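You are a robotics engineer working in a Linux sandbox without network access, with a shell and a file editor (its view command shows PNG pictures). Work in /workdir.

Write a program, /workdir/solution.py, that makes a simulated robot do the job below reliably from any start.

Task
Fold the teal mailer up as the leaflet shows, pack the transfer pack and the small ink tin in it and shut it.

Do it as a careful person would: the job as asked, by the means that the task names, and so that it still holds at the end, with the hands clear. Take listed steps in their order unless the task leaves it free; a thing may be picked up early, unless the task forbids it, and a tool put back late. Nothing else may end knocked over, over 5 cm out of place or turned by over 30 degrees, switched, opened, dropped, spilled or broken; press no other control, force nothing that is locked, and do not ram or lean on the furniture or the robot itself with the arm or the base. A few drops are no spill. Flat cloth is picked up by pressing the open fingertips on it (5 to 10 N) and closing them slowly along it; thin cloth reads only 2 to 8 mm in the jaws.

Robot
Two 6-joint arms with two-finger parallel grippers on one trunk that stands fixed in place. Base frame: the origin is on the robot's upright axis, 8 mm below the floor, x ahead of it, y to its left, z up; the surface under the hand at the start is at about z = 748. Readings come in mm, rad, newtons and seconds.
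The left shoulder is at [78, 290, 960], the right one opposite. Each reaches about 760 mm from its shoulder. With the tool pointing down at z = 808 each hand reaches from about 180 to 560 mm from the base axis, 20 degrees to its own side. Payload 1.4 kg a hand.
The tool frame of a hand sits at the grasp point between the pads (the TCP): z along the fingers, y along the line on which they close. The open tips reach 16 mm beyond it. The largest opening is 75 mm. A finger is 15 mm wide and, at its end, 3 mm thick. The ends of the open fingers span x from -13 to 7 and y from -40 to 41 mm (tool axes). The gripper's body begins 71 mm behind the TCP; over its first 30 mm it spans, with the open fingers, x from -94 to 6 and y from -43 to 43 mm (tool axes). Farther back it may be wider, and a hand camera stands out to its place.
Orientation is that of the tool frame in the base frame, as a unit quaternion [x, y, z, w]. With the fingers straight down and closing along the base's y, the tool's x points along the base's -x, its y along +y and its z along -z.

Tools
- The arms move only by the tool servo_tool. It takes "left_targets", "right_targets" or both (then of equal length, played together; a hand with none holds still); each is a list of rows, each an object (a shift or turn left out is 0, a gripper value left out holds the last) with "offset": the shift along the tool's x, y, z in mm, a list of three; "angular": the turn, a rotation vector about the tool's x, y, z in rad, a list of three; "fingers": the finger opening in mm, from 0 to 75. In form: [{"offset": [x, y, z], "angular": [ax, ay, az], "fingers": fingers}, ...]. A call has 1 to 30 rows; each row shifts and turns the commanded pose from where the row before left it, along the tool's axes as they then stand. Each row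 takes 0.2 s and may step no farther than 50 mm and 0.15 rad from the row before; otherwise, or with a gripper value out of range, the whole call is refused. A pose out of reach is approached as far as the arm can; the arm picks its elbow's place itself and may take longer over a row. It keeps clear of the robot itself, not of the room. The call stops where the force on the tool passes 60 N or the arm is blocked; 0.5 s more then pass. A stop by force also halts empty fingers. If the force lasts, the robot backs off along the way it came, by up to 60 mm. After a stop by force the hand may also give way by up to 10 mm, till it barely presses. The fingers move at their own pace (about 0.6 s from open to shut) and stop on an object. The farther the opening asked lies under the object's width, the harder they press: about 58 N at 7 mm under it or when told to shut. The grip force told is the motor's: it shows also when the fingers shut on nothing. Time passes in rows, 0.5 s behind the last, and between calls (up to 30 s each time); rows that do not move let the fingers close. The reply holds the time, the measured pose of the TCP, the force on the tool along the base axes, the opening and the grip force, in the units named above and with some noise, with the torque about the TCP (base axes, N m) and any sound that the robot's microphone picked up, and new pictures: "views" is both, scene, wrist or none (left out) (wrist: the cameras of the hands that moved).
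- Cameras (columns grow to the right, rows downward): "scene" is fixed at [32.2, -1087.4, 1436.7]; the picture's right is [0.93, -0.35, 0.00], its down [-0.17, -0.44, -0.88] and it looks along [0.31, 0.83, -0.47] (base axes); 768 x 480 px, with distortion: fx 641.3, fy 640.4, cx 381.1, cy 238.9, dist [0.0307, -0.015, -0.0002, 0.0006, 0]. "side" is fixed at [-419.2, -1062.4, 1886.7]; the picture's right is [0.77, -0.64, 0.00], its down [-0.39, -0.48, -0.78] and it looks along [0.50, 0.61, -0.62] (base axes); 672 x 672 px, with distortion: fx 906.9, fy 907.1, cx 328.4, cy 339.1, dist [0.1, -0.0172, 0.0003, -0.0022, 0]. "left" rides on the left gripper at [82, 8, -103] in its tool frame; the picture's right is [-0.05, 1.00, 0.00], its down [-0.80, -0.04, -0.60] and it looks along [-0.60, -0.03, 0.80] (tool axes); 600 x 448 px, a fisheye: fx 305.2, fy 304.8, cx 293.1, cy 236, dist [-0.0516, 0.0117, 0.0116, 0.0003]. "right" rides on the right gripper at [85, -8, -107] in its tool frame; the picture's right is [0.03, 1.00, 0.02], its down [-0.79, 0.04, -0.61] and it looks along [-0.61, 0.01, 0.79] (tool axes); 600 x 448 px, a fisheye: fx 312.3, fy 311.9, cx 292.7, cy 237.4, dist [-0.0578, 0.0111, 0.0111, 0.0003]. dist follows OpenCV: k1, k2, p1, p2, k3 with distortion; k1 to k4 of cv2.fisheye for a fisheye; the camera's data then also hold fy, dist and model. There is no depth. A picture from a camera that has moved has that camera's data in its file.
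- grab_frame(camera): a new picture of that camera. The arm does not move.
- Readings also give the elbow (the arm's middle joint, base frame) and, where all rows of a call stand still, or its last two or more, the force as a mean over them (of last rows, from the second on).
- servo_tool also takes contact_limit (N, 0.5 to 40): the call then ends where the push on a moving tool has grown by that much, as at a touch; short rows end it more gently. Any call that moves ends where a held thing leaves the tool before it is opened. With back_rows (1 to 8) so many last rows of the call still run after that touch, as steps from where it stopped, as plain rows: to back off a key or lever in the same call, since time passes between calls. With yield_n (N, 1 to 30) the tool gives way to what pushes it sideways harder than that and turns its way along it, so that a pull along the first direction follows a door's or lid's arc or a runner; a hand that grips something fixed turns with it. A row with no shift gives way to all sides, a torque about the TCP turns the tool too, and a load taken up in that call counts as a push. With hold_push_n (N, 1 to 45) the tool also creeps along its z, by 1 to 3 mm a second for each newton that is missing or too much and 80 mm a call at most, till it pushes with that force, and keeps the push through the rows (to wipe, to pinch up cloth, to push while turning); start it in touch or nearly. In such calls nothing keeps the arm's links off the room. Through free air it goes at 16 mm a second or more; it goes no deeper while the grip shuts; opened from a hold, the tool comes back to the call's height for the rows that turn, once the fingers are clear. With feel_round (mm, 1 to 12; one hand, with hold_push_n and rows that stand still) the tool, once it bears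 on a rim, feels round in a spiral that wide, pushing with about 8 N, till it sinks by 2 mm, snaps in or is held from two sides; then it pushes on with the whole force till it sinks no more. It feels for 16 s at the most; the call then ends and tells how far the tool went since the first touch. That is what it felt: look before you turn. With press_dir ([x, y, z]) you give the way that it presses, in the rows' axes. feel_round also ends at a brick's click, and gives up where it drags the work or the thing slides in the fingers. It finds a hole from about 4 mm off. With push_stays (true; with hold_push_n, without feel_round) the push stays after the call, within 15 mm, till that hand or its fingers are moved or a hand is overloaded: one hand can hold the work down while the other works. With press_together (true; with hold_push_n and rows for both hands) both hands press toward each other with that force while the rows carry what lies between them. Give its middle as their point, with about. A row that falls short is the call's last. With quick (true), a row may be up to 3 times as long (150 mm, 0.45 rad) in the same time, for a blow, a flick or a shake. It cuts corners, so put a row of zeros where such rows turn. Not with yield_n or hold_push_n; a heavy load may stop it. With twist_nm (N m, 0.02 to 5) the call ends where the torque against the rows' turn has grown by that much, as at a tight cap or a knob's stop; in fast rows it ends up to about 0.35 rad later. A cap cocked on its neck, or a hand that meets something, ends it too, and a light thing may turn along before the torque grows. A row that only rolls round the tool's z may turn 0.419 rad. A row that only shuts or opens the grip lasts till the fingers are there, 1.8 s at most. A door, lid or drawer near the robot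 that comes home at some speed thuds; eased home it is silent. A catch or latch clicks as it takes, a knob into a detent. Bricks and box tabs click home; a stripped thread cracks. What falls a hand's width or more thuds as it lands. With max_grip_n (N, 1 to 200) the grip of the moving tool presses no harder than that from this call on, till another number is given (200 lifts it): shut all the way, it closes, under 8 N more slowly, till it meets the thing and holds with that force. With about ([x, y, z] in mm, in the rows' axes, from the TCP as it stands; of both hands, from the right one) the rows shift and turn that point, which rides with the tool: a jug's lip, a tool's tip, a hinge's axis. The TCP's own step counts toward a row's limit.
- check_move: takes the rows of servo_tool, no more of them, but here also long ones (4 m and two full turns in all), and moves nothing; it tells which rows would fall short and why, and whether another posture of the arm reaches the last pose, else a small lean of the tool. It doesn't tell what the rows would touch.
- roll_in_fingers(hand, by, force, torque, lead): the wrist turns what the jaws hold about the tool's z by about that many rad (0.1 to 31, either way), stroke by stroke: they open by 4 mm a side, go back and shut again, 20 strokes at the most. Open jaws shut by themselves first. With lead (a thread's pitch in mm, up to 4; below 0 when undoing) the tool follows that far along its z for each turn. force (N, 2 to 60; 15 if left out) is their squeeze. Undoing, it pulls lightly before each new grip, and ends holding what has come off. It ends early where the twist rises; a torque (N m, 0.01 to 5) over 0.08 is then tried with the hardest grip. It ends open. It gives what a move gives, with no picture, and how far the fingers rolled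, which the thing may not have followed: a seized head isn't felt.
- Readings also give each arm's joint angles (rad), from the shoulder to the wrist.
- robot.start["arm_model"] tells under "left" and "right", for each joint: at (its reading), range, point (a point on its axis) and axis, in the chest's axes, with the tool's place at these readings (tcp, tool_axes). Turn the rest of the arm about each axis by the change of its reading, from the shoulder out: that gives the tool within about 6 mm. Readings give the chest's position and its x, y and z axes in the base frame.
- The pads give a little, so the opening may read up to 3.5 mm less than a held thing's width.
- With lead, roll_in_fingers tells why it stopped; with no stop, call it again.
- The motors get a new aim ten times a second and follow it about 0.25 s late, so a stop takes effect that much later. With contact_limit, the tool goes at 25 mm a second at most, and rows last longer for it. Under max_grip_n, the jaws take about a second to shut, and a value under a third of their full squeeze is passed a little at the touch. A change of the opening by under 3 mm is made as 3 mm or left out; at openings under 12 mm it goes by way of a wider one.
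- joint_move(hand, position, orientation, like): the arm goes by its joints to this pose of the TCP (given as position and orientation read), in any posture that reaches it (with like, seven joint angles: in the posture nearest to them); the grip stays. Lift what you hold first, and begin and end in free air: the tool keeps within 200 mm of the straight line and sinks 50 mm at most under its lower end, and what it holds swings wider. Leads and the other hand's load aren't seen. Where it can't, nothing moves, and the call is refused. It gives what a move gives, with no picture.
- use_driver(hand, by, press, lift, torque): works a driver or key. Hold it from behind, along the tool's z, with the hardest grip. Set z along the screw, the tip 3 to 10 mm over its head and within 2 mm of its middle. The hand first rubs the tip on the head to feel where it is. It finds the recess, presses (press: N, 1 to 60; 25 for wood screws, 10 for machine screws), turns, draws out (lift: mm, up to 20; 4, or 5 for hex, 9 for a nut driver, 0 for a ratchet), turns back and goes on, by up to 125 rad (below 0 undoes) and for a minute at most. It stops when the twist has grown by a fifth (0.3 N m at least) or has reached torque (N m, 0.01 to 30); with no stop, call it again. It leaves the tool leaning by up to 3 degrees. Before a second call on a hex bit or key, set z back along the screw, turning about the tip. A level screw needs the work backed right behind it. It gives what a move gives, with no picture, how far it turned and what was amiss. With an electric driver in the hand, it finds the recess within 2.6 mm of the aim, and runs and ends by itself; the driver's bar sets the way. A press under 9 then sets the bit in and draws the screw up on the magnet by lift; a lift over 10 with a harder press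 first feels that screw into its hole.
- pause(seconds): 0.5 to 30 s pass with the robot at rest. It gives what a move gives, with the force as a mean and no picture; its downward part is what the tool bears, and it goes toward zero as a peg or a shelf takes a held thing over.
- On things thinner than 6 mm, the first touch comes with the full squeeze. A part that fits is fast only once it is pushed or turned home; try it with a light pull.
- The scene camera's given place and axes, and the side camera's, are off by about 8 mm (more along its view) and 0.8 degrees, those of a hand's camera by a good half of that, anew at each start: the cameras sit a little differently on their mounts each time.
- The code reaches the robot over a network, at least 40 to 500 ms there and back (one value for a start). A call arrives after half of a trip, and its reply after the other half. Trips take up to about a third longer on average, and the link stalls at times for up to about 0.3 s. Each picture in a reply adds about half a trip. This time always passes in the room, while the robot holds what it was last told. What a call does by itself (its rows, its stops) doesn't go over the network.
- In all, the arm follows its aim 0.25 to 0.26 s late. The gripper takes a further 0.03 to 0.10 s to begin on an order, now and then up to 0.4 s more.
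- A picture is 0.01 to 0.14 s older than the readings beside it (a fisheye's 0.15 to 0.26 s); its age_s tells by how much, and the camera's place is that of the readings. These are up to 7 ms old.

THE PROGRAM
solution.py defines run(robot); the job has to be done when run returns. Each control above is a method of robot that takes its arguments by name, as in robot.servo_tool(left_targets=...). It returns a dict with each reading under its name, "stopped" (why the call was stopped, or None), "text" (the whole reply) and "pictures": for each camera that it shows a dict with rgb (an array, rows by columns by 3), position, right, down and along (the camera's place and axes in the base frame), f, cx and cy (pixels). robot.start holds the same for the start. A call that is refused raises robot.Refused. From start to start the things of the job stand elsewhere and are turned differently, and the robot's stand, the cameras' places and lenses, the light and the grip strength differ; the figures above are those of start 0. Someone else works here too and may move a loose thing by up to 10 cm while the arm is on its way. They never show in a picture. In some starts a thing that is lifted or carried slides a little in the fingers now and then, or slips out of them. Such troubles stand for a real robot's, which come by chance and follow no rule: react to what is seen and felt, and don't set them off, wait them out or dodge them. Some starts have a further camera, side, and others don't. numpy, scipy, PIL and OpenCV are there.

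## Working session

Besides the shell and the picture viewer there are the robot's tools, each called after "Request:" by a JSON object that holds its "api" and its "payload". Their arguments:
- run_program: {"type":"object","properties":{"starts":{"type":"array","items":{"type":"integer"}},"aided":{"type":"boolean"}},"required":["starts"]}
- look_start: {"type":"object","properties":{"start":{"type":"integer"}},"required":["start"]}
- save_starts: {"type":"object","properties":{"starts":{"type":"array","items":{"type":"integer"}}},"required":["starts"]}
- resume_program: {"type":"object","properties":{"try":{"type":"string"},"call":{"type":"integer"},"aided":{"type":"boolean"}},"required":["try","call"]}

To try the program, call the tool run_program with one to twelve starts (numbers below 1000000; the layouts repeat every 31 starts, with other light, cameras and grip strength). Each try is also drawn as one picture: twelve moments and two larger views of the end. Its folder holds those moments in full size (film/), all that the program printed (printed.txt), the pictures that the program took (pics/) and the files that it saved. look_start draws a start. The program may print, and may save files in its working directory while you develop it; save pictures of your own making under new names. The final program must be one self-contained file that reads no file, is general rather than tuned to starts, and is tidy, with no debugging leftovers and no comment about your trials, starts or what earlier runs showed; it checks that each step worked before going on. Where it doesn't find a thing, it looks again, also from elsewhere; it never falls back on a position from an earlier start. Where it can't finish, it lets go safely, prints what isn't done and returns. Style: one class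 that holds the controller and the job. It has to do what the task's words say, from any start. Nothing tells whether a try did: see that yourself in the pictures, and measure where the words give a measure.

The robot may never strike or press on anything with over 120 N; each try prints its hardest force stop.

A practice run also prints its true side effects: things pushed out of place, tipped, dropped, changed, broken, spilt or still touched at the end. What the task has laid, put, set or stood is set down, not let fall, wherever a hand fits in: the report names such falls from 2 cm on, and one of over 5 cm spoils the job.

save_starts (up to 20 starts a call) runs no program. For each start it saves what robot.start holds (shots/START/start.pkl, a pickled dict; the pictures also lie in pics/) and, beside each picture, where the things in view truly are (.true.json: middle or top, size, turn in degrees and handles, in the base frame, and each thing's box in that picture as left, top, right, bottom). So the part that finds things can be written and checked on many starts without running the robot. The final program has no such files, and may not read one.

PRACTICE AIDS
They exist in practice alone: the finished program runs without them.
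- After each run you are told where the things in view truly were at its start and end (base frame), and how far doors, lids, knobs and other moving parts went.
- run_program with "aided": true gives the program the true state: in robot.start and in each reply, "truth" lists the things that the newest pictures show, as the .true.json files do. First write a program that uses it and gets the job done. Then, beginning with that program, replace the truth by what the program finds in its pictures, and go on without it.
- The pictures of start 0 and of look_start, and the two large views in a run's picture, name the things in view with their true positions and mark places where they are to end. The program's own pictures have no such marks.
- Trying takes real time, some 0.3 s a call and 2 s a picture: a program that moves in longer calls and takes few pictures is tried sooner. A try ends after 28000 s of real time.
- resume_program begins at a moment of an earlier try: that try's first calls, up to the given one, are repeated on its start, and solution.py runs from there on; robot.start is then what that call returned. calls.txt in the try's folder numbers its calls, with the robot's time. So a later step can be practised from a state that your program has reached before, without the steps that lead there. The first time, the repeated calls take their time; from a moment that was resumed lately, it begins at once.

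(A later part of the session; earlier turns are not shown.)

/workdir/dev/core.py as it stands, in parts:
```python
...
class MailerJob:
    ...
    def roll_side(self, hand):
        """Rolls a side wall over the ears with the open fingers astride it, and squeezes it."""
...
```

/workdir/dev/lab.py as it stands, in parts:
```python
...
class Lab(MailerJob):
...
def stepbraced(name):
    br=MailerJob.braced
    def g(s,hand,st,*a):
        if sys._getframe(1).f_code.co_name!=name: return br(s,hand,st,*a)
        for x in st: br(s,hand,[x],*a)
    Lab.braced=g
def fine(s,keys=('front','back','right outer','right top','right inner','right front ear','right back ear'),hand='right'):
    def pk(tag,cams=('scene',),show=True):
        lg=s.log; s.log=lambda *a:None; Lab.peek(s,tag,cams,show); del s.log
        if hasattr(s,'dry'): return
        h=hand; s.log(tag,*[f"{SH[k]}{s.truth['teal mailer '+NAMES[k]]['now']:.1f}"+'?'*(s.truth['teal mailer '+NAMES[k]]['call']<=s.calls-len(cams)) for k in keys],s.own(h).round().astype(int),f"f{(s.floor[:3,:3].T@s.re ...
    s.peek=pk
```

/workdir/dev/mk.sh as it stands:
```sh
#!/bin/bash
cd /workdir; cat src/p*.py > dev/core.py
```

Request:
{"api": "run_program", "payload": {"starts": [20,3,6,7], "aided": true}}

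```text
start 20: the program ran to its end; ended at 1076 s after 574 calls; force stops 0; side effects: none; picture: runs/117_start20/film.png
truly, at the start (base frame, mm): teal mailer middle [537.0, 21.0, 749.0], turned 37.0 degrees; transfer pack middle [614.0, 258.0, 756.0], turned -97.0 degrees; teal mailer inside top [535.0, 24.0, 751.0], turned 37.0 degrees; small ink tin middle [340.0, -474.0, 757.0], turned 35.0 degrees; teal mailer tuck flap middle [372.0, 237.0, 749.0], turned to -0.0 degrees (shut 90.0, open 0.0); teal mailer lid middle [425.0, 168.0, 749.0], turned to -0.0 degrees (shut 90.0, open 0.0); teal mailer right lid wing middle [517.0, 238.0, 749.0], turned to 0.0 degrees (shut 90.0, open 0.0); teal mailer left lid wing middle [333.0, 98.0, 749.0], turned to 0.0 degrees (shut 90.0, open 0.0); teal mailer left inner wall middle [375.0, -103.0, 749.0], turned to 0.0 degrees (shut 90.0, open 0.0)
truly, at the end (base frame, mm): teal mailer middle [425.0, -16.0, 749.0], turned -92.0 degrees; transfer pack middle [426.0, 13.0, 759.0], turned 88.0 degrees; teal mailer inside top [429.0, -16.0, 751.0], turned -92.0 degrees; small ink tin middle [421.0, -75.0, 760.0], turned 158.0 degrees; teal mailer right wall top middle [421.0, -116.0, 813.0], turned to 85.6 degrees (shut 90.0, open 0.0); teal mailer right front ear middle [386.0, -115.0, 780.0], turned to 89.5 degrees (shut 90.0, open 0.0); teal mailer right lid wing middle [421.0, -108.0, 791.0], turned to 89.1 degrees (shut 90.0, open 0.0); teal mailer right outer wall middle [421.0, -119.0, 781.0], turned to 89.6 degrees (shut 90.0, open 0.0); teal mailer left wall top middle [429.0, 85.0, 813.0], turned to 76.3 degrees (shut 90.0, open 0.0); teal mailer right inner wall middle [421.0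, -112.0, 782.0], turned to 93.8 degrees (shut 90.0, open 0.0); teal mailer right back ear middle [455.0, -117.0, 780.0], turned to 89.5 degrees (shut 90.0, open 0.0); teal mailer left front ear middle [394.0, 86.0, 780.0], turned to 89.5 degrees (shut 90.0, open 0.0); teal mailer left outer wall middle [429.0, 88.0, 781.0], turned to 88.8 degrees (shut 90.0, open 0.0); teal mailer left lid wing middle [428.0, 71.0, 792.0], turned to 103.1 degrees (shut 90.0, open 0.0); teal mailer left inner wall middle [428.0, 73.0, 784.0], turned to 88.7 degrees (shut 90.0, open 0.0); teal mailer lid middle [427.0, -16.0, 815.0], turned to 87.9 degrees (shut 90.0, open 0.0)
truly, parts that move: teal mailer tuck flap turns from 90 (shut) to 0 (open) degrees: -0 at the start, -2.1 to 116.1 on the way, 91.1 at the end; teal mailer lid turns from 90 (shut) to 0 (open) degrees: -0 at the start, -42.4 to 88.1 on the way, 87.9 at the end; teal mailer right lid wing turns from 90 (shut) to 0 (open) degrees: 0 at the start, 0 to 172 on the way, 89.1 at the end; teal mailer left lid wing turns from 90 (shut) to 0 (open) degrees: 0 at the start, 0 to 172 on the way, 103.1 at the end; teal mailer left inner wall turns from 90 (shut) to 0 (open) degrees: 0 at the start, 0 to 107 on the way, 88.7 at the end; teal mailer left back ear turns from 90 (shut) to 0 (open) degrees: 0 at the start, 0 to 172 on the way, 89.5 at the end; teal mailer back wall turns from 90 (shut) to 0 (open) degrees: -0 at the start, -0 to 91.6 on the way, 89.7 at the end; teal mailer left wall top turns from 90 (shut) to 0 (open) degrees: 0 at the start, -0.3 to 97.9 on the way, 76.3 at the end
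The mailer is folded, packed and shut.

start 3: the program ran to its end; ended at 1090 s after 528 calls; force stops 0; side effects: none; picture: runs/117_start3/film.png
truly, at the start (base frame, mm): teal mailer middle [486.0, 78.0, 750.0], turned 172.0 degrees; transfer pack middle [477.0, 364.0, 758.0], turned -85.0 degrees; teal mailer inside top [486.0, 74.0, 752.0], turned 172.0 degrees; small ink tin middle [402.0, -291.0, 757.0], turned 63.0 degrees; teal mailer right front ear middle [373.0, 186.0, 750.0], turned to -0.0 degrees (shut 90.0, open 0.0); teal mailer right lid wing middle [347.0, -90.0, 750.0], turned to 0.0 degrees (shut 90.0, open 0.0); teal mailer right outer wall middle [353.0, 96.0, 750.0], turned to 0.0 degrees (shut 90.0, open 0.0); teal mailer right wall top middle [318.0, 101.0, 750.0], turned to 0.0 degrees (shut 90.0, open 0.0); teal mailer right inner wall middle [284.0, 106.0, 750.0], turned to 0.0 degrees (shut 90.0, open 0.0); teal mailer right back ear middle [348.0, 5.0, 750.0], turned to 0.0 degrees (shut 90.0, open 0.0); teal mailer lid middle [461.0, -105.0, 750.0], turned to -0.0 degrees (shut 90.0, open 0.0); teal mailer front wall middle [499.0, 170.0, 750.0], turned to 0.0 degrees (shut 90.0, open 0.0); teal mailer tuck flap middle [449.0, -192.0, 750.0], turned to -0.0 degrees (shut 90.0, open 0.0); teal mailer back wall middle [474.0, -14.0, 750.0], turned to -0.0 degrees (shut 90.0, open 0.0); teal mailer left lid wing middle [575.0, -122.0, 750.0], turned to 0.0 degrees (shut 90.0, open 0.0); teal mailer left front ear middle [625.0, 151.0, 750.0], turned to -0.0 degrees (shut 90.0, open 0.0)
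truly, at the end (base frame, mm): teal mailer middle [425.0, -12.0, 750.0], turned -92.0 degrees; transfer pack middle [423.0, 16.0, 761.0], turned -93.0 degrees; teal mailer inside top [429.0, -13.0, 752.0], turned -92.0 degrees; small ink tin middle [419.0, -67.0, 760.0], turned 150.0 degrees; teal mailer right wall top middle [421.0, -112.0, 813.0], turned to 86.6 degrees (shut 90.0, open 0.0); teal mailer left wall top middle [429.0, 88.0, 813.0], turned to 89.8 degrees (shut 90.0, open 0.0); teal mailer right front ear middle [387.0, -111.0, 781.0], turned to 89.5 degrees (shut 90.0, open 0.0); teal mailer left front ear middle [395.0, 89.0, 781.0], turned to 89.5 degrees (shut 90.0, open 0.0); teal mailer right outer wall middle [421.0, -116.0, 782.0], turned to 89.6 degrees (shut 90.0, open 0.0); teal mailer right lid wing middle [422.0, -105.0, 787.0], turned to 89.2 degrees (shut 90.0, open 0.0); teal mailer right inner wall middle [421.0, -109.0, 783.0], turned to 92.7 degrees (shut 90.0, open 0.0); teal mailer left outer wall middle [429.0, 91.0, 782.0], turned to 89.6 degrees (shut 90.0, open 0.0); teal mailer left lid wing middle [429.0, 78.0, 788.0], turned to 94.9 degrees (shut 90.0, open 0.0); teal mailer left inner wall middle [429.0, 84.0, 782.0], turned to 89.5 degrees (shut 90.0, open 0.0); teal mailer right back ear middle [455.0, -114.0, 780.0], turned to 89.7 degrees (shut 90.0, open 0.0); teal mailer left back ear middle [463.0, 86.0, 780.0], turned to 89.6 degrees (shut 90.0, open 0.0)
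truly, parts that move: teal mailer right front ear turns from 90 (shut) to 0 (open) degrees: -0 at the start, -71.3 to 160.8 on the way, 89.5 at the end; teal mailer right lid wing turns from 90 (shut) to 0 (open) degrees: 0 at the start, -0.9 to 172 on the way, 89.2 at the end; teal mailer right outer wall turns from 90 (shut) to 0 (open) degrees: 0 at the start, 0 to 90.4 on the way, 89.6 at the end; teal mailer right wall top turns from 90 (shut) to 0 (open) degrees: 0 at the start, 0 to 88.3 on the way, 86.6 at the end; teal mailer right inner wall turns from 90 (shut) to 0 (open) degrees: 0 at the start, 0 to 117.4 on the way, 92.7 at the end; teal mailer right back ear turns from 90 (shut) to 0 (open) degrees: 0 at the start, 0 to 172 on the way, 89.7 at the end; teal mailer lid turns from 90 (shut) to 0 (open) degrees: -0 at the start, -43.6 to 91.2 on the way, 91.1 at the end; teal mailer front wall turns from 90 (shut) to 0 (open) degrees: 0 at the start, 0 to 159.1 on the way, 89.2 at the end
The mailer is folded, packed and shut.

start 6: the program ran to its end; ended at 557 s after 415 calls; force stops 0; side effects: none; picture: runs/117_start6/film.png
truly, at the start (base frame, mm): teal mailer middle [461.0, -16.0, 740.0], turned -38.0 degrees; transfer pack middle [304.0, 322.0, 748.0], turned 168.0 degrees; teal mailer inside top [464.0, -13.0, 741.0], turned -38.0 degrees; small ink tin middle [484.0, -335.0, 747.0], turned -18.0 degrees; teal mailer left inner wall middle [301.0, 110.0, 740.0], turned to 0.0 degrees (shut 90.0, open 0.0); teal mailer left wall top middle [328.0, 89.0, 740.0], turned to 0.0 degrees (shut 90.0, open 0.0); teal mailer left outer wall middle [355.0, 68.0, 740.0], turned to 0.0 degrees (shut 90.0, open 0.0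); teal mailer left back ear middle [418.0, 135.0, 740.0], turned to 0.0 degrees (shut 90.0, open 0.0); teal mailer left front ear middle [304.0, -9.0, 740.0], turned to -0.0 degrees (shut 90.0, open 0.0); teal mailer left lid wing middle [486.0, 201.0, 740.0], turned to 0.0 degrees (shut 90.0, open 0.0); teal mailer back wall middle [519.0, 57.0, 740.0], turned to -0.0 degrees (shut 90.0, open 0.0); teal mailer front wall middle [404.0, -89.0, 740.0], turned to 0.0 degrees (shut 90.0, open 0.0); teal mailer lid middle [576.0, 129.0, 740.0], turned to -0.0 degrees (shut 90.0, open 0.0); teal mailer tuck flap middle [630.0, 197.0, 740.0], turned to -0.0 degrees (shut 90.0, open 0.0)
truly, at the end (base frame, mm): teal mailer middle [416.0, 59.0, 740.0], turned -90.0 degrees; transfer pack middle [304.0, 346.0, 748.0], turned -166.0 degrees; teal mailer inside top [420.0, 59.0, 742.0], turned -90.0 degrees; small ink tin middle [484.0, -335.0, 747.0], turned -18.0 degrees; teal mailer left inner wall middle [417.0, 263.0, 740.0], turned to -0.0 degrees (shut 90.0, open 0.0); teal mailer left wall top middle [416.0, 229.0, 740.0], turned to 0.0 degrees (shut 90.0, open 0.0); teal mailer left front ear middle [325.0, 187.0, 740.0], turned to 0.0 degrees (shut 90.0, open 0.0); teal mailer left outer wall middle [416.0, 194.0, 740.0], turned to 0.0 degrees (shut 90.0, open 0.0); teal mailer left back ear middle [508.0, 186.0, 740.0], turned to 0.0 degrees (shut 90.0, open 0.0); teal mailer right front ear middle [324.0, -68.0, 740.0], turned to 0.0 degrees (shut 90.0, open 0.0); teal mailer front wall middle [323.0, 59.0, 740.0], turned to 0.0 degrees (shut 90.0, open 0.0); teal mailer right wall top middle [416.0, -111.0, 740.0], turned to 0.1 degrees (shut 90.0, open 0.0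); teal mailer right inner wall middle [416.0, -145.0, 740.0], turned to -0.0 degrees (shut 90.0, open 0.0); teal mailer right outer wall middle [416.0, -76.0, 740.0], turned to 0.0 degrees (shut 90.0, open 0.0); teal mailer left lid wing middle [602.0, 174.0, 740.0], turned to 0.0 degrees (shut 90.0, open 0.0); teal mailer back wall middle [509.0, 59.0, 740.0], turned to -0.0 degrees (shut 90.0, open 0.0)
truly, parts that move: teal mailer left inner wall turns from 90 (shut) to 0 (open) degrees: 0 at the start, 0 to 0 on the way, -0 at the end; teal mailer left wall top turns from 90 (shut) to 0 (open) degrees: 0 at the start, 0 to 0 on the way, 0 at the end; teal mailer left outer wall turns from 90 (shut) to 0 (open) degrees: 0 at the start, 0 to 0.1 on the way, 0 at the end; teal mailer left back ear turns from 90 (shut) to 0 (open) degrees: 0 at the start, 0 to 0 on the way, 0 at the end; teal mailer left front ear turns from 90 (shut) to 0 (open) degrees: -0 at the start, -0 to -0 on the way, 0 at the end; teal mailer left lid wing turns from 90 (shut) to 0 (open) degrees: 0 at the start, 0 to 0 on the way, 0 at the end; teal mailer back wall turns from 90 (shut) to 0 (open) degrees: -0 at the start, -0 to -0 on the way, -0 at the end; teal mailer front wall turns from 90 (shut) to 0 (open) degrees: 0 at the start, 0 to 0 on the way, 0 at the end
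Trying again: the transfer pack wasn't found under the hand.
Trying again: the transfer pack wasn't found under the hand.
SystemError('too many troubles') RuntimeError("the transfer pack wasn't found under the hand") [('run', 12), ('run', 1892), ('work', 1885), ('_attempt', 129), ('attempt', 1870), ('bring_back', 1803), ('place_blank', 1378), ('_recover', 133)]

start 7: the program ran to its end; ended at 1044 s after 548 calls; force stops 0; side effects: none; picture: runs/117_start7/film.png
truly, at the start (base frame, mm): teal mailer middle [435.0, -64.0, 749.0], turned -138.0 degrees; transfer pack middle [432.0, 226.0, 757.0], turned -106.0 degrees; teal mailer inside top [437.0, -67.0, 751.0], turned -138.0 degrees; small ink tin middle [364.0, -489.0, 757.0], turned 81.0 degrees; teal mailer front wall middle [372.0, 4.0, 749.0], turned to 0.0 degrees (shut 90.0, open 0.0); teal mailer right front ear middle [279.0, -82.0, 749.0], turned to -0.0 degrees (shut 90.0, open 0.0); teal mailer right outer wall middle [335.0, -155.0, 749.0], turned to 0.0 degrees (shut 90.0, open 0.0); teal mailer left front ear middle [467.0, 89.0, 749.0], turned to -0.0 degrees (shut 90.0, open 0.0); teal mailer right wall top middle [309.0, -179.0, 749.0], turned to 0.0 degrees (shut 90.0, open 0.0); teal mailer right inner wall middle [284.0, -202.0, 749.0], turned to 0.0 degrees (shut 90.0, open 0.0); teal mailer left outer wall middle [534.0, 27.0, 749.0], turned to 0.0 degrees (shut 90.0, open 0.0); teal mailer right back ear middle [402.0, -218.0, 749.0], turned to 0.0 degrees (shut 90.0, open 0.0); teal mailer back wall middle [497.0, -133.0, 749.0], turned to -0.0 degrees (shut 90.0, open 0.0); teal mailer left wall top middle [560.0, 50.0, 749.0], turned to 0.0 degrees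 (shut 90.0, open 0.0); teal mailer left inner wall middle [585.0, 73.0, 749.0], turned to 0.0 degrees (shut 90.0, open 0.0); teal mailer right lid wing middle [474.0, -279.0, 749.0], turned to 0.0 degrees (shut 90.0, open 0.0)
truly, at the end (base frame, mm): teal mailer middle [415.0, 6.0, 749.0], turned -85.0 degrees; transfer pack middle [416.0, 35.0, 760.0], turned 94.0 degrees; small ink tin middle [420.0, -48.0, 760.0], turned -151.0 degrees; teal mailer right wall top middle [424.0, -94.0, 813.0], turned to 87.5 degrees (shut 90.0, open 0.0); teal mailer left wall top middle [407.0, 105.0, 813.0], turned to 87.5 degrees (shut 90.0, open 0.0); teal mailer left front ear middle [373.0, 102.0, 780.0], turned to 89.5 degrees (shut 90.0, open 0.0); teal mailer right outer wall middle [424.0, -98.0, 781.0], turned to 89.6 degrees (shut 90.0, open 0.0); teal mailer right lid wing middle [424.0, -86.0, 787.0], turned to 89.7 degrees (shut 90.0, open 0.0); teal mailer left outer wall middle [407.0, 109.0, 781.0], turned to 89.6 degrees (shut 90.0, open 0.0); teal mailer right inner wall middle [423.0, -91.0, 782.0], turned to 91.8 degrees (shut 90.0, open 0.0); teal mailer left lid wing middle [409.0, 98.0, 787.0], turned to 89.1 degrees (shut 90.0, open 0.0); teal mailer left inner wall middle [407.0, 102.0, 782.0], turned to 91.9 degrees (shut 90.0, open 0.0); teal mailer left back ear middle [441.0, 108.0, 779.0], turned to 89.6 degrees (shut 90.0, open 0.0); teal mailer right back ear middle [457.0, -91.0, 779.0], turned to 89.6 degrees (shut 90.0, open 0.0); teal mailer lid middle [416.0, 6.0, 810.0], turned to 91.5 degrees (shut 90.0, open 0.0); teal mailer front wall middle [354.0, 0.0, 781.0], turned to 89.3 degrees (shut 90.0, open 0.0)
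truly, parts that move: teal mailer front wall turns from 90 (shut) to 0 (open) degrees: 0 at the start, 0 to 161.8 on the way, 89.3 at the end; teal mailer right front ear turns from 90 (shut) to 0 (open) degrees: -0 at the start, -78.9 to 161.6 on the way, 89.5 at the end; teal mailer right outer wall turns from 90 (shut) to 0 (open) degrees: 0 at the start, 0 to 90.5 on the way, 89.6 at the end; teal mailer left front ear turns from 90 (shut) to 0 (open) degrees: -0 at the start, -78.9 to 161.1 on the way, 89.5 at the end; teal mailer right wall top turns from 90 (shut) to 0 (open) degrees: 0 at the start, 0 to 89.4 on the way, 87.5 at the end; teal mailer right inner wall turns from 90 (shut) to 0 (open) degrees: 0 at the start, 0 to 119.8 on the way, 91.8 at the end; teal mailer left outer wall turns from 90 (shut) to 0 (open) degrees: 0 at the start, 0 to 90.4 on the way, 89.6 at the end; teal mailer right back ear turns from 90 (shut) to 0 (open) degrees: 0 at the start, 0 to 172 on the way, 89.6 at the end
The mailer is folded, packed and shut.
```

```bash
cd /workdir && ./S 4
```

```text
## 117_start20 rake set_aside =[508 15]40 slide8>[462 -93]5 =[476 -94]7 slide16>[400 0]-90 =[543 -40]-28 slide18>[400 0]-90 =[538 -37]-29 slide16>[400 0]-90 =[393 -17]-92 (flat ok) >fold_side R @376 B=91 lid=-41 Lbe=89 Lw=91 Rbe=89 lift_side click, click tabs@30 roll_side @415 Rfe=90 Rt=80 Ri=99 ERR Rt+9 press_side @423 Ro=90 Rt=87 @429 Ri=92 >fold_side L @438 Rw=89 lift_side @455 Lw=95 | box[-1 5] roll_side @467 Lfe=90 Lo=90 Lt=70 Li=107 ERR Lt+8 Li-16 press_side @476 ERR Lt+9 press_side @485 ERR Lt+8 @491 ERR Lt+19 Li-15 >pack pack >put_in pack @507 Li=104 ERR Lt+19 Li-14 filled 6752 [-31 -1 10] [461 -68 8] @511 ERR Lt+19 Li-14 >pack tin >put_in tin @527 ERR Lt+19 Li-14 filled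 8656 [-31 -1 10] [58 -2 11] @531 ERR Lt+19 Li-14 >shut L @546 B=88 lid=6 tuck=63 | box[5 -5] ERR Lt+19 @558 Li=93 Lw=102 ERR Lt+18 Lw-8 >shut L @569 Lt=76 Li=89 | box[2 5] ERR Lt+13 Lw-9
The mailer is folded, packed and shut. 
## 117_start3 set_aside =[465 84]173 slide19>[400 0]-90 =[379 -13]-103 slide20>[400 0]-90 =[401 -5]-91 (flat ok) >fold_side R @337 B=92 lid=-42 Lbe=89 Rbe=89 lift_side click, click tabs@26 roll_side @374 lid=-39 Rfe=90 Rt=80 Ri=100 press_side @382 Ro=90 Rt=88 ERR Rt-8 @388 Ri=91 >fold_side L @397 Rw=90 lift_side @414 | box[0 5] KEY stopped in row 17 (L) L the tool click, click tabs@19 roll_side @431 Lfe=90 Lo=90 Lt=81 Li=98 ERR Lt+8 press_side @439 Lt=90 Li=89 ERR Lt-12 >pack pack >put_in pack filled 7424 [-29 -4 11] [320 -10 7] >pack tin >put_in tin filled 9664 [-29 -4 11] [54 -4 10] >shut L @500 B=89 lid=5 tuck=65 | box[7 -1] >shut L
The mailer is folded, packed and shut. 
## 117_start6 set_aside =[467 -15]-39 slide18>[400 0]-90 =[406 0]-91 >calibrate >L wing @127 | box[-3 9] yaw2 >L wing @149 | box[0 8] >L wing @171 | box[-1 9] yaw2 >L wing @193 | box[-1 9] yaw2 >L wing @215 | box[0 8] yaw2 >g pack set_aside TROUBLE 284 the pack wasn't found under the hand ['set_aside:1280', 'pick:1227'] f@294 f@298 >bring_back =[419 61]-90 set_aside TROUBLE 354 the pack wasn't found under the hand ['place_blank:1374', 'set_aside:1280', 'pick:1227'] =[419 61]-90 set_aside TROUBLE 415 the pack wasn't found under the hand ['place_blank:1374', 'set_aside:1280', 'pick:1227']
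SystemError('too many troubles') RuntimeError("the transfer pack wasn't found under the hand") [('run', 12), ('run', 1892), ('work', 1885), ('_attempt', 129), ('attempt', 1870), ('bring_back', 1803), ('place_blank', 1378), ('_recover', 133)] 
## 117_start7 set_aside =[429 -78]-139 slide20>[400 0]-90 =[406 -6]-91 >calibrate >L wing >R wing @129 Lw=81 ERR Lw+13 >lift_front R @161 F=23 Rfe=33 >raise_front R @176 F=48 @185 Rfe=-1 @201 F=91 Lfe=-41 Rfe=-41 >turn_ear L @206 Rw=96 @215 Lfe=7 ERR Lfe-7 >turn_ear L @220 ERR Lfe-7 @229 Lfe=86 >turn_ear R @243 Rfe=7 >turn_ear R @257 Rfe=86 >L back ear @262 | box[-1 4] >L back ear @284 | box[0 5] @301 Lbe=94 >R back ear @323 Rbe=94 >fold_side R @343 B=92 lid=-43 Lbe=91 Lw=78 Rbe=89 lift_side click, click tabs@30 roll_side @382 B=86 Rfe=90 Rt=80 Ri=100 ERR Rt+10 press_side @390 Ro=90 Rt=88 @396 Lbe=88 Ri=92 | box[0 4] >fold_side L lift_side @422 Lw=81 | box[0 4] click, click tabs@19 roll_side @438 Lfe=90 Lo=90 Lt=87 Li=93 press_side >pack pack >put_in pack filled 6448 [-30 2 11] [489 -90 8] >pack tin >put_in tin filled 9024 [-30 2 11] [53 0 11] >shut L @518 B=89 lid=5 tuck=64 Rw=89 | box[8 13] ERR tuck-13 Rw+8 KEY stopped in row 1 (L) L the tool KEY stopped in row 2 (L) L the tool @532 Lw=89 ERR Lw-6 Rw+7 >shut L @543 ERR Lw-6 Rw+7
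The mailer is folded, packed and shut. 
```

```bash
cd /workdir && cat src/p6_folding.py
```

```text
    # ---------------------------------------------------------- bending card

    def hold(self, hand, spot, tool):
        """Presses the mailer on the table at a spot, and has the other hand's camera measure it there."""
        down, before = self.stance(hand, (*spot, 3), tool, push=-UP), self.floor
        self.go(hand, raised(down, 75), raised(down, 12), slack=40)
        self.go(hand, pushing(down, 0), pushing(down, 20), step=12)
        self.look(OTHER[hand])
        if apart(before, self.floor) > 18:
            raise RuntimeError("the mailer has moved")

    def pinch(self, hand, stance, approach=60, grip=200):
        """Brings the open fingers to a stance along their length, and shuts them on the card between them."""
        shut = stance._replace(opening=0)
        self.go(hand, drawn_back(stance, approach), slack=30)
        self.go(hand, stance, stance._replace(opening=12), *[shut] * (3 if grip == 200 else 6), max_grip_n=grip)
        if not 1 < self.width(hand) < 15:
            raise RuntimeError("the fingers didn't catch the card")

    def let_go(self):
        for hand in HANDS:
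            if self.goal[hand].opening == 0 and self.width(hand) > 1:
                self.withdraw(hand)
            elif self.goal[hand].push.any():
                self.go(hand, pushing(self.goal[hand], 0), raised(self.goal[hand], 75), slack=60)

    def shortfall(self, hand):
        """The force that it takes to keep the fingertips as far from their goal as they are."""
        tip, points, axes = forward(self.chain[hand], self.aimed[hand])
        lever = np.cross(axes, tip[:3, 3] - points)
        return np.linalg.solve(lever.T @ (lever / STIFFNESS[:, None]), (self.goal[hand].pose - self.tip(hand))[:3, 3])

    def braced(self, hand, stances, step=14):
        """Moves a hand while the other, if it is pressing the mailer down, pushes back against it."""
        held = self.goal[OTHER[hand]]
        counter = [held._replace(push=np.r_[-0.7 * s.push[:2], held.push[2]]) for s in stances]
        self.move({hand: stances, **({OTHER[hand]: counter} if held.push[2] < 0 else {})}, step)

    def bend(self, hand, stance_at, stages, force=2.5, most=20.0):
        """Pushes a panel along a path, stage by stage, learning from the hand's lag how hard to push.

        The path's stances carry the direction of the push.
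        """
        for a, b in zip(stages, stages[1:]):
            self.braced(hand, [pushing(stance_at(angle), force) for angle in ((a + b) / 2, b)])
            force = np.clip(force + self.shortfall(hand) @ stance_at(b).push + 0.7, 1, most)

    def unbend(self, hand, stance_at, start, end):
        """Goes back along the path with the panel as it springs back."""
        force = np.linalg.norm(self.goal[hand].push)
        self.braced(hand, [pushing(stance_at(start + share * (end - start)), force * max(0, 0.8 - share))
                           for share in np.linspace(0.2, 1, 5)], 20)

    def pry(self, hand, edge_at, top, lean=8, grab=7.5):
        """Lifts a flat panel by one fingertip against its edge, far enough for its crease to keep a set."""
        def at(angle, out=0, rise=0, inward=0, down=0):
            point = edge_at(angle) + (out, 0, rise - 1.2)
            return self.stance(hand, point, rot([0, 5 * DEG, 0]) @ aim(-90, lean, -90), 60, -1, (-inward, 0, -down))

        self.travel(hand, at(0, 4, 30))
        self.go(hand, at(0, 4, 3), at(0, 4, down=2), step=10)
        stages = ((0, grab / 3, 2), (0, grab / 1.5, 2), (0, grab, 2), (0, grab, 1), (0.16, grab, 0), (0.33, 1.3 + 0.7 * grab, -1),
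                  (0.6, 1.8 + 0.44 * grab, 0), (1, 2.1 + 0.2 * grab, 2), (1, 2.5, 2), (0.6, 0, 0))
        self.braced(hand, [at(share * top, 0, 0, inward, down) for share, inward, down in stages] + [at(0.45 * top, 12)])

    def behind(self, hand, on_flap, lean, angle, out=0, ramp=0):
        """The stance whose outer finger pushes a flap inward. on_flap(back from its edge, z, angle) is a point on the flap."""
        over, past = np.interp(angle, (70, 95), (0, 1)), max(angle - 90, 0) * DEG
        point = (1 - over) * (on_flap(0, -2, angle) + (out - 0.35 * ramp, 0, -14)) + over * on_flap(14, -4, angle)
        tool = rot([0, (np.interp(angle, (90, 150), (10, 22)) + ramp) * DEG, 0]) @ aim(-90, lean, -90)
        return self.stance(hand, point, tool, np.interp(angle, (70, 130), (70, 25)), -1, (-np.cos(past), 0, -np.sin(past)))

    def turn_over(self, hand, stance_at, start, top):
        """Pushes a flap inward from one angle to another, and lets it spring back."""
        self.bend(hand, stance_at, [start] + [a for a in (50, 85, 120, 150, 177) if start < a < top] + [top], force=1.5)
        self.unbend(hand, stance_at, top, top / 3)
        self.go(hand, raised(stance_at(top / 3), 50))

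    def crease(self, hand, flap):
        """Folds a wing or a back ear of the flat blank right over, so that it springs back to upright."""
        def on_flap(back, z, angle):
            return placed(f"right {flap}", (edge - back, y, z), {f"right {flap}": angle})

        def at(angle, out=0):
            return self.behind(hand, on_flap, lean, angle, out)

        edge, y, lean, grab, spot, tool = {"wing": (146.5, 196, 35, 9.5, (55, 160), aim(-60, 34, -35)),
                                           "back ear": (157, 88, 14, 7.5, (40, 66), aim(-80, 24, -25))}[flap]
        self.hold(OTHER[hand], spot, tool)
        low = min(self.angles[f"{hand} {flap}"] - 8, 60)
        if low < 13:
            self.pry(hand, lambda angle: on_flap(0, 0, angle), 75, lean, grab)
            low = 17
        else:
            self.travel(hand, raised(at(low, 12), 50))
        self.go(hand, pushing(at(low + 3, 12), 0), pushing(at(low), 0))
        self.turn_over(hand, at, low, 178)
        self.angles[f"{hand} {flap}"] = 90.0

    def lift_front(self, hand):
        """Raises the front wall a little by its ear."""
        ear = "right front ear"

        def at(angle, opening=0, out=0, bent=48):
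            tool = rot([-angle * DEG, 0, 0]) @ rot([0, 42 * DEG, 0]) @ aim(-90, 12, -90)
            return self.stance(hand, placed(ear, (135 + out, -90, 0), {"front": angle, ear: bent}), tool, opening)

        self.hold(OTHER[hand], (20, -10), aim(-90, 25, 0))
        if self.angles[f"{hand} front ear"] < 24:
            self.pry(hand, lambda angle: placed(ear, (157, -86, 0), {ear: angle}), 75)
        self.go(hand, at(0, 40, 35, 40), at(0, 40, 0, 40), at(0, 8), at(0), at(0), at(0))
        if self.width(hand) < 1:
            raise RuntimeError("the front wall's ear wasn't caught")
        self.go(hand, *[at(angle) for angle in (18, 36, 53, 53, 53, 40, 25)], at(25, 20), at(25, 20, 50))
        self.angles.update({"front": 25.0, f"{hand} front ear": 32.0})

    def push_front(self, hand, top):
        """Pushes the front wall inward to an angle."""
        def at(angle, out=0):
            over, past = np.interp(angle, (70, 95), (0, 1)), max(angle - 90, 0) * DEG
            point = ((1 - over) * (placed("front", (22, -124.4, -2), {"front": angle}) - (0, out, 14))
                     + over * placed("front", (22, -111, -4), {"front": angle}))
            tool = rot([np.interp(angle, (90, 150), (10, 22)) * DEG, 0, 0]) @ aim(0, 42, 0)
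            return self.stance(hand, point, tool, np.interp(angle, (70, 130), (70, 25)), 1, (0, np.cos(past), -np.sin(past)))

        start = min(self.angles["front"] - 2, 66)
        self.go(hand, raised(at(start, 12), 70), pushing(at(start, 12), 0))
        self.bend(hand, at, [start - 7] + [a for a in (45, 65, 85, 105, 125, 145, 162, 177) if start < a < top] + [top])
        self.unbend(hand, at, top, 0.4 * top)
        self.go(hand, raised(at(0.4 * top, 5), 70))
        self.angles["front"] = 0.5 * top

    def front_ear(self, hand, wall, ear, opening=0, roll=0, lean=8):
        """The stance that pinches a front ear from its top edge."""
        point = placed("right front ear", (141, -95, 0), {"front": wall, "right front ear": ear})
        return self.stance(hand, point, rot([(90 - wall) * DEG, 0, 0]) @ aim(ear + roll, lean, ear), opening)

    def flatten_ear(self, hand):
        """Straightens the ear by which the front wall was lifted; bent inward, it would prop the wall up."""
        wall, ear = self.angles["front"], self.angles[f"{hand} front ear"]
        end = -min(1.2 * ear + 8, 42)
        way = [*np.linspace((wall, ear), (88, 10), 4), *np.linspace((88, 0), (88, end), 4), (88, end), (88, -5), (70, -2), (wall, 0)]
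        self.pinch(hand, self.front_ear(hand, wall, ear, 46), 42)
        self.go(hand, *[self.front_ear(hand, *angles) for angles in way])
        self.withdraw(hand, 45)
        self.angles[f"{hand} front ear"] = 0.0

    def raise_front(self, hand):
        """Folds the front wall right over, so that it springs back to upright. That bends its ears outward."""
        parts = ["front", f"{hand} front ear"]
        self.hold(OTHER[hand], (35, 25), aim(-70, 36, -5))
        if self.angles["front"] < 38:
            self.push_front(hand, 95)
            self.look(hand, at=parts)
        if self.angles[f"{hand} front ear"] > 7:
            self.flatten_ear(hand)
            self.look(hand, at=parts)
        self.push_front(hand, 178)
        self.angles.update({f"{side} front ear": -36.0 for side in HANDS})

    def turn_ear(self, hand):
        """Turns a front ear inward on the standing wall, pinched from above. The wrist needs two goes for all the way."""
        def at(angle, opening=0):
            return self.front_ear(hand, wall, angle, opening, -180 * (end > 90), 0)

        self.hold(OTHER[hand], (52, 25), aim(-80, 34, -5))
        wall, ear = self.angles["front"], self.angles[f"{hand} front ear"]
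        start, end = (max(ear, -45), 43) if ear < -6 else (max(ear, 18), 162)
        rest = 0.56 * end - 6
        self.pinch(hand, at(start, 46))
        self.go(hand, *[at(angle) for angle in np.linspace(start, end, 8)], at(end), at(end))
        self.go(hand, *[at(angle) for angle in np.linspace(end, rest, 5)], at(rest, 20), raised(at(rest, 20), 60))
        self.angles[f"{hand} front ear"] = rest

    def back_ear(self, hand, angle, lean, opening=0, out=0, press=0):
        """The stance that pinches an upright back ear, with the back wall at an angle."""
        tool = aim(-90, lean, -90)
        point = placed("right back ear", (124, 94, 0), {"back": angle, "right back ear": 90}) - out * tool[:, 2]
        return self.stance(hand, point, tool, opening, push=-press * UP)

    def lay_lid_back(self, hand, end):
        """Bends the lid back on the held back wall, which takes the wings out of the hands' way."""
        def at(angle, force=0):
            tilt = (self.angles["back"] + angle) * DEG
            point = placed("lid", (15, 205, 3), {"back": self.angles["back"], "lid": angle})
            return self.stance(hand, point, aim(-85, 38, -70), push=(0, force * np.sin(tilt), -force * np.cos(tilt)))

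        start, clear = self.angles["lid"], self.stance(hand, (50, 30, 135), aim(-85, 38, -70))
        if start > end / 2 + 5:
            self.go(hand, clear, at(start + 12))
            self.go(hand, at(start - 23, 2.5), at(end, 3.5), at(end, 3.5), at(end / 2), step=14)
            self.angles["lid"] = end / 2
            self.go(hand, clear)

    def raise_back(self, hand):
        """Raises the back wall by its ears, hand over hand. The given hand is left holding it upright."""
        first, start = OTHER[hand], self.angles["back"] - self.angles["floor"]
        half = max(start, 44)
        if start < half:
            self.move({first: [self.back_ear(first, start, 8, 50, 70)], hand: [self.back_ear(hand, half, 25, 0, 90)]}, slack=40)
            self.pinch(first, self.back_ear(first, start, 8, 50))
            self.go(first, *[self.back_ear(first, a, 8 + a - start, press=4) for a in np.linspace(start, half, 4)])
            self.angles.update(floor=0.0, back=half)
            self.lay_lid_back(hand, -56)
        self.pinch(hand, self.back_ear(hand, half, half - 41, 50), 70)
        if start < half:
            lean = 8 + half - start
            self.go(first, *[self.back_ear(first, half, lean, opening) for opening in (0, 40)], self.back_ear(first, half, min(lean, 35), 40, 100))
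        self.go(hand, *[self.back_ear(hand, a, a - 41, press=a / 5 - 3) for a in np.linspace(half, 91, 5)])
        self.angles.update(floor=0.0, back=88.0)
        self.lay_lid_back(first, -75)

    def swing_back(self, hand, by):
        """Turns the held back wall inward by some degrees."""
        self.go(hand, self.swung(hand, PANELS["back"][1], (by, 0, 0)))
        self.angles["back"] += by

    def lift_side(self, hand, tipping):
        """Gets a finger under a flat side's edge while the other hand tips the box by some degrees, and pushes the side up."""
        def on_flap(back, z, angle):
            return placed("right inner", (234 - back, 8, z), {"right outer": angle / 2, "right top": angle / 4, "right inner": angle / 4})

        def at(angle, out=0):
            return self.behind(hand, on_flap, 25, angle, out, np.interp(angle, (30, 70), (20, 0)))

        holder = OTHER[hand]
        held = self.goal[holder]
        self.travel(hand, raised(at(15, 26), 60))
        self.go(hand, pushing(at(15, 26), 0))
        self.go(holder, self.swung(holder, (103, 0, 0), (0, tipping, 0)))
        self.go(hand, pushing(at(15), 0), at(17), step=12)
        self.move({holder: [held], hand: [pushing(at(30), 1.5)]}, 8)
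        self.turn_over(hand, at, 30, 135)
        self.angles.update(zip(FOLD_CHOICES[f"{hand} wall"][0], (44.0, 2.0, 2.0)))

    def roll_side(self, hand):
        """Rolls a side wall over the ears with the open fingers astride it, and squeezes it."""
        def at(x, z, lean, opening, inward=0, down=0):
            deep = np.interp(z, (17, 44), (1, 0)) * (x < 120)
            tool = rot([0, lean * DEG, 0]) @ aim(-90, 38 + 8 * deep, -90)
            return self.stance(hand, (x, 34 * deep - 6, z), tool, opening, -1, (-inward, 0, -down))

        tall = np.interp(self.angles[f"{hand} top"] + self.angles[f"{hand} inner"], (12, 50), (20, 0))
        self.go(hand, raised(at(270, 22, 40, 50), 78), at(270, 22 + tall, 40, 50))
        self.braced(hand, [at(215, 28 + tall, 40, 50), at(170, 42 + tall, 40, 56, 1.5), at(130, 44 + tall, 40, 62, 3, 1),
                           at(106, 48, 40, 62, 5, 3)])
        self.braced(hand, [at(106, 45, 20, 60, 4, 3.5), at(106, 43, 5, 53, 3, 3.5), at(107, 36, 0, 44, 3, 3),
                           at(108, 28, -2, 35, 2, 2), at(108, 17, -4, 30, 1, 1.5)], 6)
        self.braced(hand, [at(108, 15, -4, 30, 1, 1), at(105, 15, -4, 12)] + [at(101, 15, -4, 0)] * 4, 8)
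        if self.width(hand) < 14:
            self.seat_tabs(hand)
        self.withdraw(hand)
        self.angles.update(self.squared(hand))

    def seat_tabs(self, hand):
        """Presses on a squeezed side wall with the palm, harder and harder till its tabs click. The fingers only guide it."""
        palm = self.stance(hand, (100, 28, 14), aim(-90, 46, -90), push=(0, 0.12, -1))
        self.go(hand, pushing(palm, 3), *[pushing(palm, 19)] * 2, bearing=100)
        for count in range(12):
            self.shut_on(hand, 1)
            if count and self.reply[f"{hand}_grasp_force"] < 12:
                break
        for count, force in enumerate(TAB_FORCES):
            if self.clicks >= 2:
                break
            if count < 3 and not self.locked:
                self.swing_back(OTHER[hand], -2)    # held leaning in, the back wall jams the inner wall
            self.go(hand, *[pushing(palm, force)] * 7, bearing=100)
        self.go(hand, pushing(palm, 0), bearing=100)

    def squared(self, hand):
        """The creases that a locked side wall holds, and their angles."""
        return dict.fromkeys(["front", "back"] + [f"{hand} {part}" for part in ("outer", "top", "inner", "front ear", "back ear")], 89.6)

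    def press_side(self, hand, force):
        """Presses a rolled side wall home from above."""
        top = self.stance(hand, (99, -8, WALL + 3), aim(0), 44, push=-UP)
        self.go(hand, raised(top, 35), raised(top, 8))
        self.go(hand, pushing(top, 0), *[pushing(top, force)] * 3, pushing(top, 0), raised(top, 35), step=12)

    def on_wall(self, hand, opening=0, tilt=0, press=0):
        """The stance that pinches a rolled side wall. Tilted inward, it keeps the box's far side down."""
        return self.stance(hand, (100, -5, 30), rot([0, -tilt * DEG, 0]) @ aim(-90, 20, -90), opening, push=-press * UP)

    def rolled(self, hand):
        outer, top, inner = (self.angles[name] for name in FOLD_CHOICES[f"{hand} wall"][0])
        return outer > 76 and top + inner > 140

    def fold_side(self, hand):
        """Rolls a side wall over the ears till its tabs click, while the other hand holds the box."""
        holder, presses = OTHER[hand], 0
        by_wall = f"{holder} outer" in self.locked
        if by_wall:
            self.pinch(holder, self.on_wall(holder, 44), grip=25)
            self.go(holder, self.on_wall(holder, 0, 3, 12))
        else:
            self.raise_back(holder)
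        self.clicks = 0
        for go in range(7):
            self.look_at_side(hand)
            if self.rolled(hand) and presses >= (1 if self.clicks >= 2 else 2):
                self.angles.update(self.squared(hand))
                return self.locked.update(self.squared(hand))
            if self.angles["back"] < 89 and not self.rolled(hand):
                self.swing_back(holder, min(91 - self.angles["back"], 7))
            if self.rolled(hand):
                self.press_side(hand, 26 if self.clicks >= 2 else 38 + 13 * presses)
                presses += 1
            elif np.dot([self.angles[name] for name in FOLD_CHOICES[f"{hand} wall"][0]], (1, 0.5, 0.5)) < 30:
                self.lift_side(hand, 5 + 3 * by_wall + go)
            else:
                self.roll_side(hand)
        raise RuntimeError(f"the {hand} wall didn't lock")

    def withdraw(self, hand, by=90):
        """Opens the fingers and draws them back along their length."""
        eased, opening = pushing(self.goal[hand], 0), min(75, self.width(hand) + 21)
        self.go(hand, eased)
        self.goal[hand] = eased._replace(opening=self.width(hand))
        self.go(hand, *[eased._replace(opening=opening)] * 2, Stance(eased.pose @ shift(-0.15 * by, 0, -by), opening, eased.push),
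                slack=40, max_grip_n=200)

    # ---------------------------------------------------------- shutting

    def on_wing(self, hand, lid, lean, opening=0, out=0, press=0):
        tool = aim(-90, lean, -90)
        point = placed("right wing", (126, 200, 0), {"back": 90, "lid": lid, "right wing": 90}) - out * tool[:, 2]
        return self.stance(hand, point, tool, opening, push=-press * UP)

    def on_tuck(self, hand, lid, tuck, opening=0, out=0):
        point = placed("tuck", (25, 262 + out, 0), {"back": 90, "lid": lid, "tuck": tuck})
        return self.stance(hand, point, rot([(lid + tuck) * DEG, 0, 0]) @ aim(0, 22, 0), opening)

    def astride(self, hand, lid, tuck, opening, force=0, slant=0):
        """Open fingers over the tuck flap's crease. The near tip pushes on the flap, square or at a slant."""
        point = placed("tuck", (20, 287, -2), {"back": 90, "lid": lid, "tuck": tuck})
        tool = rot([max(0, lid - 29) * DEG, 0, 0]) @ aim(0, 36, 0)
        return self.stance(hand, point - 4 * tool[:, 2], tool, opening, 1, rot([(lid + tuck - slant) * DEG, 0, 0]) @ (0, -force, 0))

    def steady(self, hand):
        """Holds the box down by the top of a side wall, leaning out of the lid's way."""
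        top = self.stance(hand, (101, -25, WALL + 4), rot([0, 30 * DEG, 0]) @ aim(-90, 15, -90), push=-UP)
        self.go(hand, moved(raised(top, 60), 35 * SIDE[hand] * self.floor[:3, 0]), raised(top, 10))
        self.go(hand, pushing(top, 0), pushing(top, 16), step=12)

    def crease_tuck(self, hand):
        """Bends the tuck flap, pinched by one hand, after the other has brought the lid up by its wing."""
        def wing(lid, *more, **named):
            return self.on_wing(helper, lid, 15 + lid - min(start, -30), *more, **named)

        helper, start, tuck = OTHER[hand], self.angles["lid"], self.angles["tuck"]
        self.pinch(helper, wing(start, 50))
        self.go(helper, *[wing(lid, press=4) for lid in np.linspace(start, 28, 6)], wing(16, press=2), slack=40)
        self.angles.update(back=90, lid=14)
        self.go(hand, self.stance(hand, (150, 20, 250), aim(0, 32, 0), 50), slack=60)
        self.pinch(hand, self.on_tuck(hand, 14, tuck, 50))
        self.withdraw(helper, 50)
        self.steady(helper)
        self.go(hand, *[self.on_tuck(hand, *angles) for angles in ((12, 20), (6, 45), (0, 70), (-20, 100), (-50, 135), (-50, 135),
                                                                   (-25, 100), (0, 78), (14, 70), (3, 67))], slack=25)
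        self.angles.update(lid=3, tuck=66)
        free = self.on_tuck(hand, 3, 67, 30, 55)
        self.go(hand, self.on_tuck(hand, 3, 67, 30), free, raised(free, 45), slack=25)

    def tuck_in(self, hand):
        """Folds the tuck flap right under between the open fingers, and swings it down behind the front wall."""
        def at(*more):
            return self.astride(hand, *more)

        self.go(hand, drawn_back(at(self.angles["lid"], self.angles["tuck"], 72), 45), slack=60)
        self.measure([hand], ["lid"])
        lid, tuck = self.angles["lid"], self.angles["tuck"]
        lids = np.minimum(lid + np.array([12, 22, 26, 28]), max(lid, 50))
        self.go(hand, drawn_back(at(lid, tuck, 72), 12), at(lid, tuck, 72), at(lids[0], tuck + 6, 72, 0.8), at(lids[1], tuck + 20, 72, 2),
                at(lids[2], 105, 64, 3.2), at(lids[3], 120, 47, 3.5, 25), at(lids[3], 120, 47, 3, 45), step=10)
        self.bend(hand, lambda angle: at(angle, 120, 47, 1, 80), np.linspace(lids[3], 71, 5), most=7)

    def press_lid(self, hand):
        """Presses the lid down with the far fingertip, while the near one lets the tuck flap go."""
        def at(lid, lean, opening, down=0):
            tool = rot([lean * DEG, 0, 0]) @ aim(0, 30, 0)
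            return self.stance(hand, placed("lid", (20, 205, -2), {"back": 90, "lid": lid}) - 3 * tool[:, 2], tool, opening, -1, -down * UP)

        self.go(hand, at(72, 35, 64, 3), at(74, 15, 64, 3), at(80, 5, 64, 3), *[at(90, 5, 64, down) for down in (4, 8, 12, 12, 0)], step=10)
        self.angles.update(lid=90, tuck=90)
        self.go(hand, raised(at(90, 5, 64), 50), raised(at(90, 5, 75), 170), step=25)
```

```bash
cd /workdir && sed -n 455,468p runs/117_start20/calls.txt | cut -c1-260; ls runs/117_start20/*.pkl | grep /c | tr '\n' ' ' | sed 's/runs\/117_start20\///g'; cat dev/r7.py; cat dev/r6.py
```

```text
455 829.2 s grab_frame
456 833.3 s servo_tool
457 837.1 s servo_tool
458 841.8 s servo_tool
459 844.3 s servo_tool
460 845.4 s servo_tool
461 847.5 s servo_tool
462 849.8 s servo_tool
463 851.0 s pause
464 851.2 s grab_frame
465 853.5 s servo_tool
466 854.7 s pause
467 854.9 s grab_frame
468 858.6 s servo_tool
c157.pkl c162.pkl c179.pkl c184.pkl c201.pkl c206.pkl c216.pkl c221.pkl c231.pkl c240.pkl c256.pkl c261.pkl c270.pkl c275.pkl c284.pkl c289.pkl c298.pkl c303.pkl c312.pkl c317.pkl c334.pkl c339.pkl c356.pkl c376.pkl c393.pkl c415.pkl c423.pkl c429.pkl c438.pkl c455.pkl c467.pkl c476.pkl c485.pkl c491.pkl c507.pkl c511.pkl c527.pkl c531.pkl c546.pkl c558.pkl c569.pkl from chk import *
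ch=s.chain['left']
for r in(300,400,470,540):
    for lean in(-25,-12,0,12,25):
        out=[]
        for side in(180,90):
            T=pose(aim(side,lean,180),[60+r,300,742]); a=pose(aim(180,15,180),[460,300,850]); q=inverse(ch,a,ch['at'],80)[0]
            for u in(.25,.5,.75,1): q,miss=inverse(ch,blend(a,T,u),q,60)
            if miss>1 or np.minimum(q-ch['range'][:,0],ch['range'][:,1]-q).min()<.05: out.append('-'); continue
            t,p,ax=forward(ch,q); lv=np.cross(ax,t[:3,3]-p); C=lv.T@(lv/STIFFNESS[:,None]); K=np.linalg.inv(C)
            out.append(f"side{side} Czx/Czz {C[2,0]/C[2,2]:.2f} Czy/Czz {C[2,1]/C[2,2]:.2f} C {np.diag(C)} lagz {np.abs(lv[:,2])@FRICTION_LAG:.1f}")
        print(r,lean,*out,sep=' | ')
from chk import *
os.chdir('/workdir'); from tools_summary import things
def reach(h,T):
    ch=s.chain[h]; b=ch['point'][0]; home=np.arctan2(*(b-T[:3,3])[1::-1])/DEG
    a=pose(aim(home,15,home),b*[1,1,0]-400*heading(home)+[0,0,850]); q=inverse(ch,a,ch['at'],80)[0]
    for u in(.25,.5,.75,1): q,miss=inverse(ch,blend(a,T,u),q,60)
    m=np.minimum(q-ch['range'][:,0],ch['range'][:,1]-q)
    return miss<1 and m.min()>.08
print(s.chain['left']['range'])
for n in range(31):
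    T=things(n); T={t['name']:t for t in T} if isinstance(T,list) else T
    out=[]
    for h,k in(('left','transfer pack'),('right','small ink tin')):
        p=np.array(T[k]['centre'])-[0,0,6]; b=s.chain[h]['point'][0]; home=np.arctan2(*(b-p)[1::-1])/DEG; best=None
        sides=[T[k]['yaw'],T[k]['yaw']+180] if h=='left' else [home,home+45,home-45]
        for lean,tilt in sorted([(l,t) for l in(-20,-10,0,10,18,25,35) for t in(0,4,-4,8,-8)],key=lambda x:abs(x[0])+4*abs(x[1])):
            if any(all(reach(h,pose(rot(tilt*DEG*heading(c))@aim(c,lean,c),p+[0,0,z])) for z in(0,45)) for c in sides): best=(lean,tilt); break
        out.append(f"{p[:2]} r{np.linalg.norm((p-b)[:2]):.0f} rel{(T[k]['yaw']-home+90)%180-90:.0f} {T[k]['size'][0]:.0f} {best}")
    m=T['teal mailer']; print(n,*out,apply(flat_pose(*m['centre'],m['yaw']),[0,55,0])[:2].round(),round(wrap(m['yaw']+90)),sep=' | ')
```

```bash
cd /workdir && cat > solution.py <<'E'
import sys; sys.path.insert(0,'/workdir/dev')
from lab import *
@guarded
def run(robot):
    s=Lab(robot,'117_start20/c455'); fine(s,('front','back','left outer','left top','left inner','left front ear','left back ear','left wing'),'left'); stepbraced('roll_side')
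    s.auto=('left',); s.show='all'; s.zoom=420
    s.roll_side('left')
E
python3 dev/dry.py 2>&1 | grep -v "card\|SHELF" | tail
```

```text
8 dry done
```

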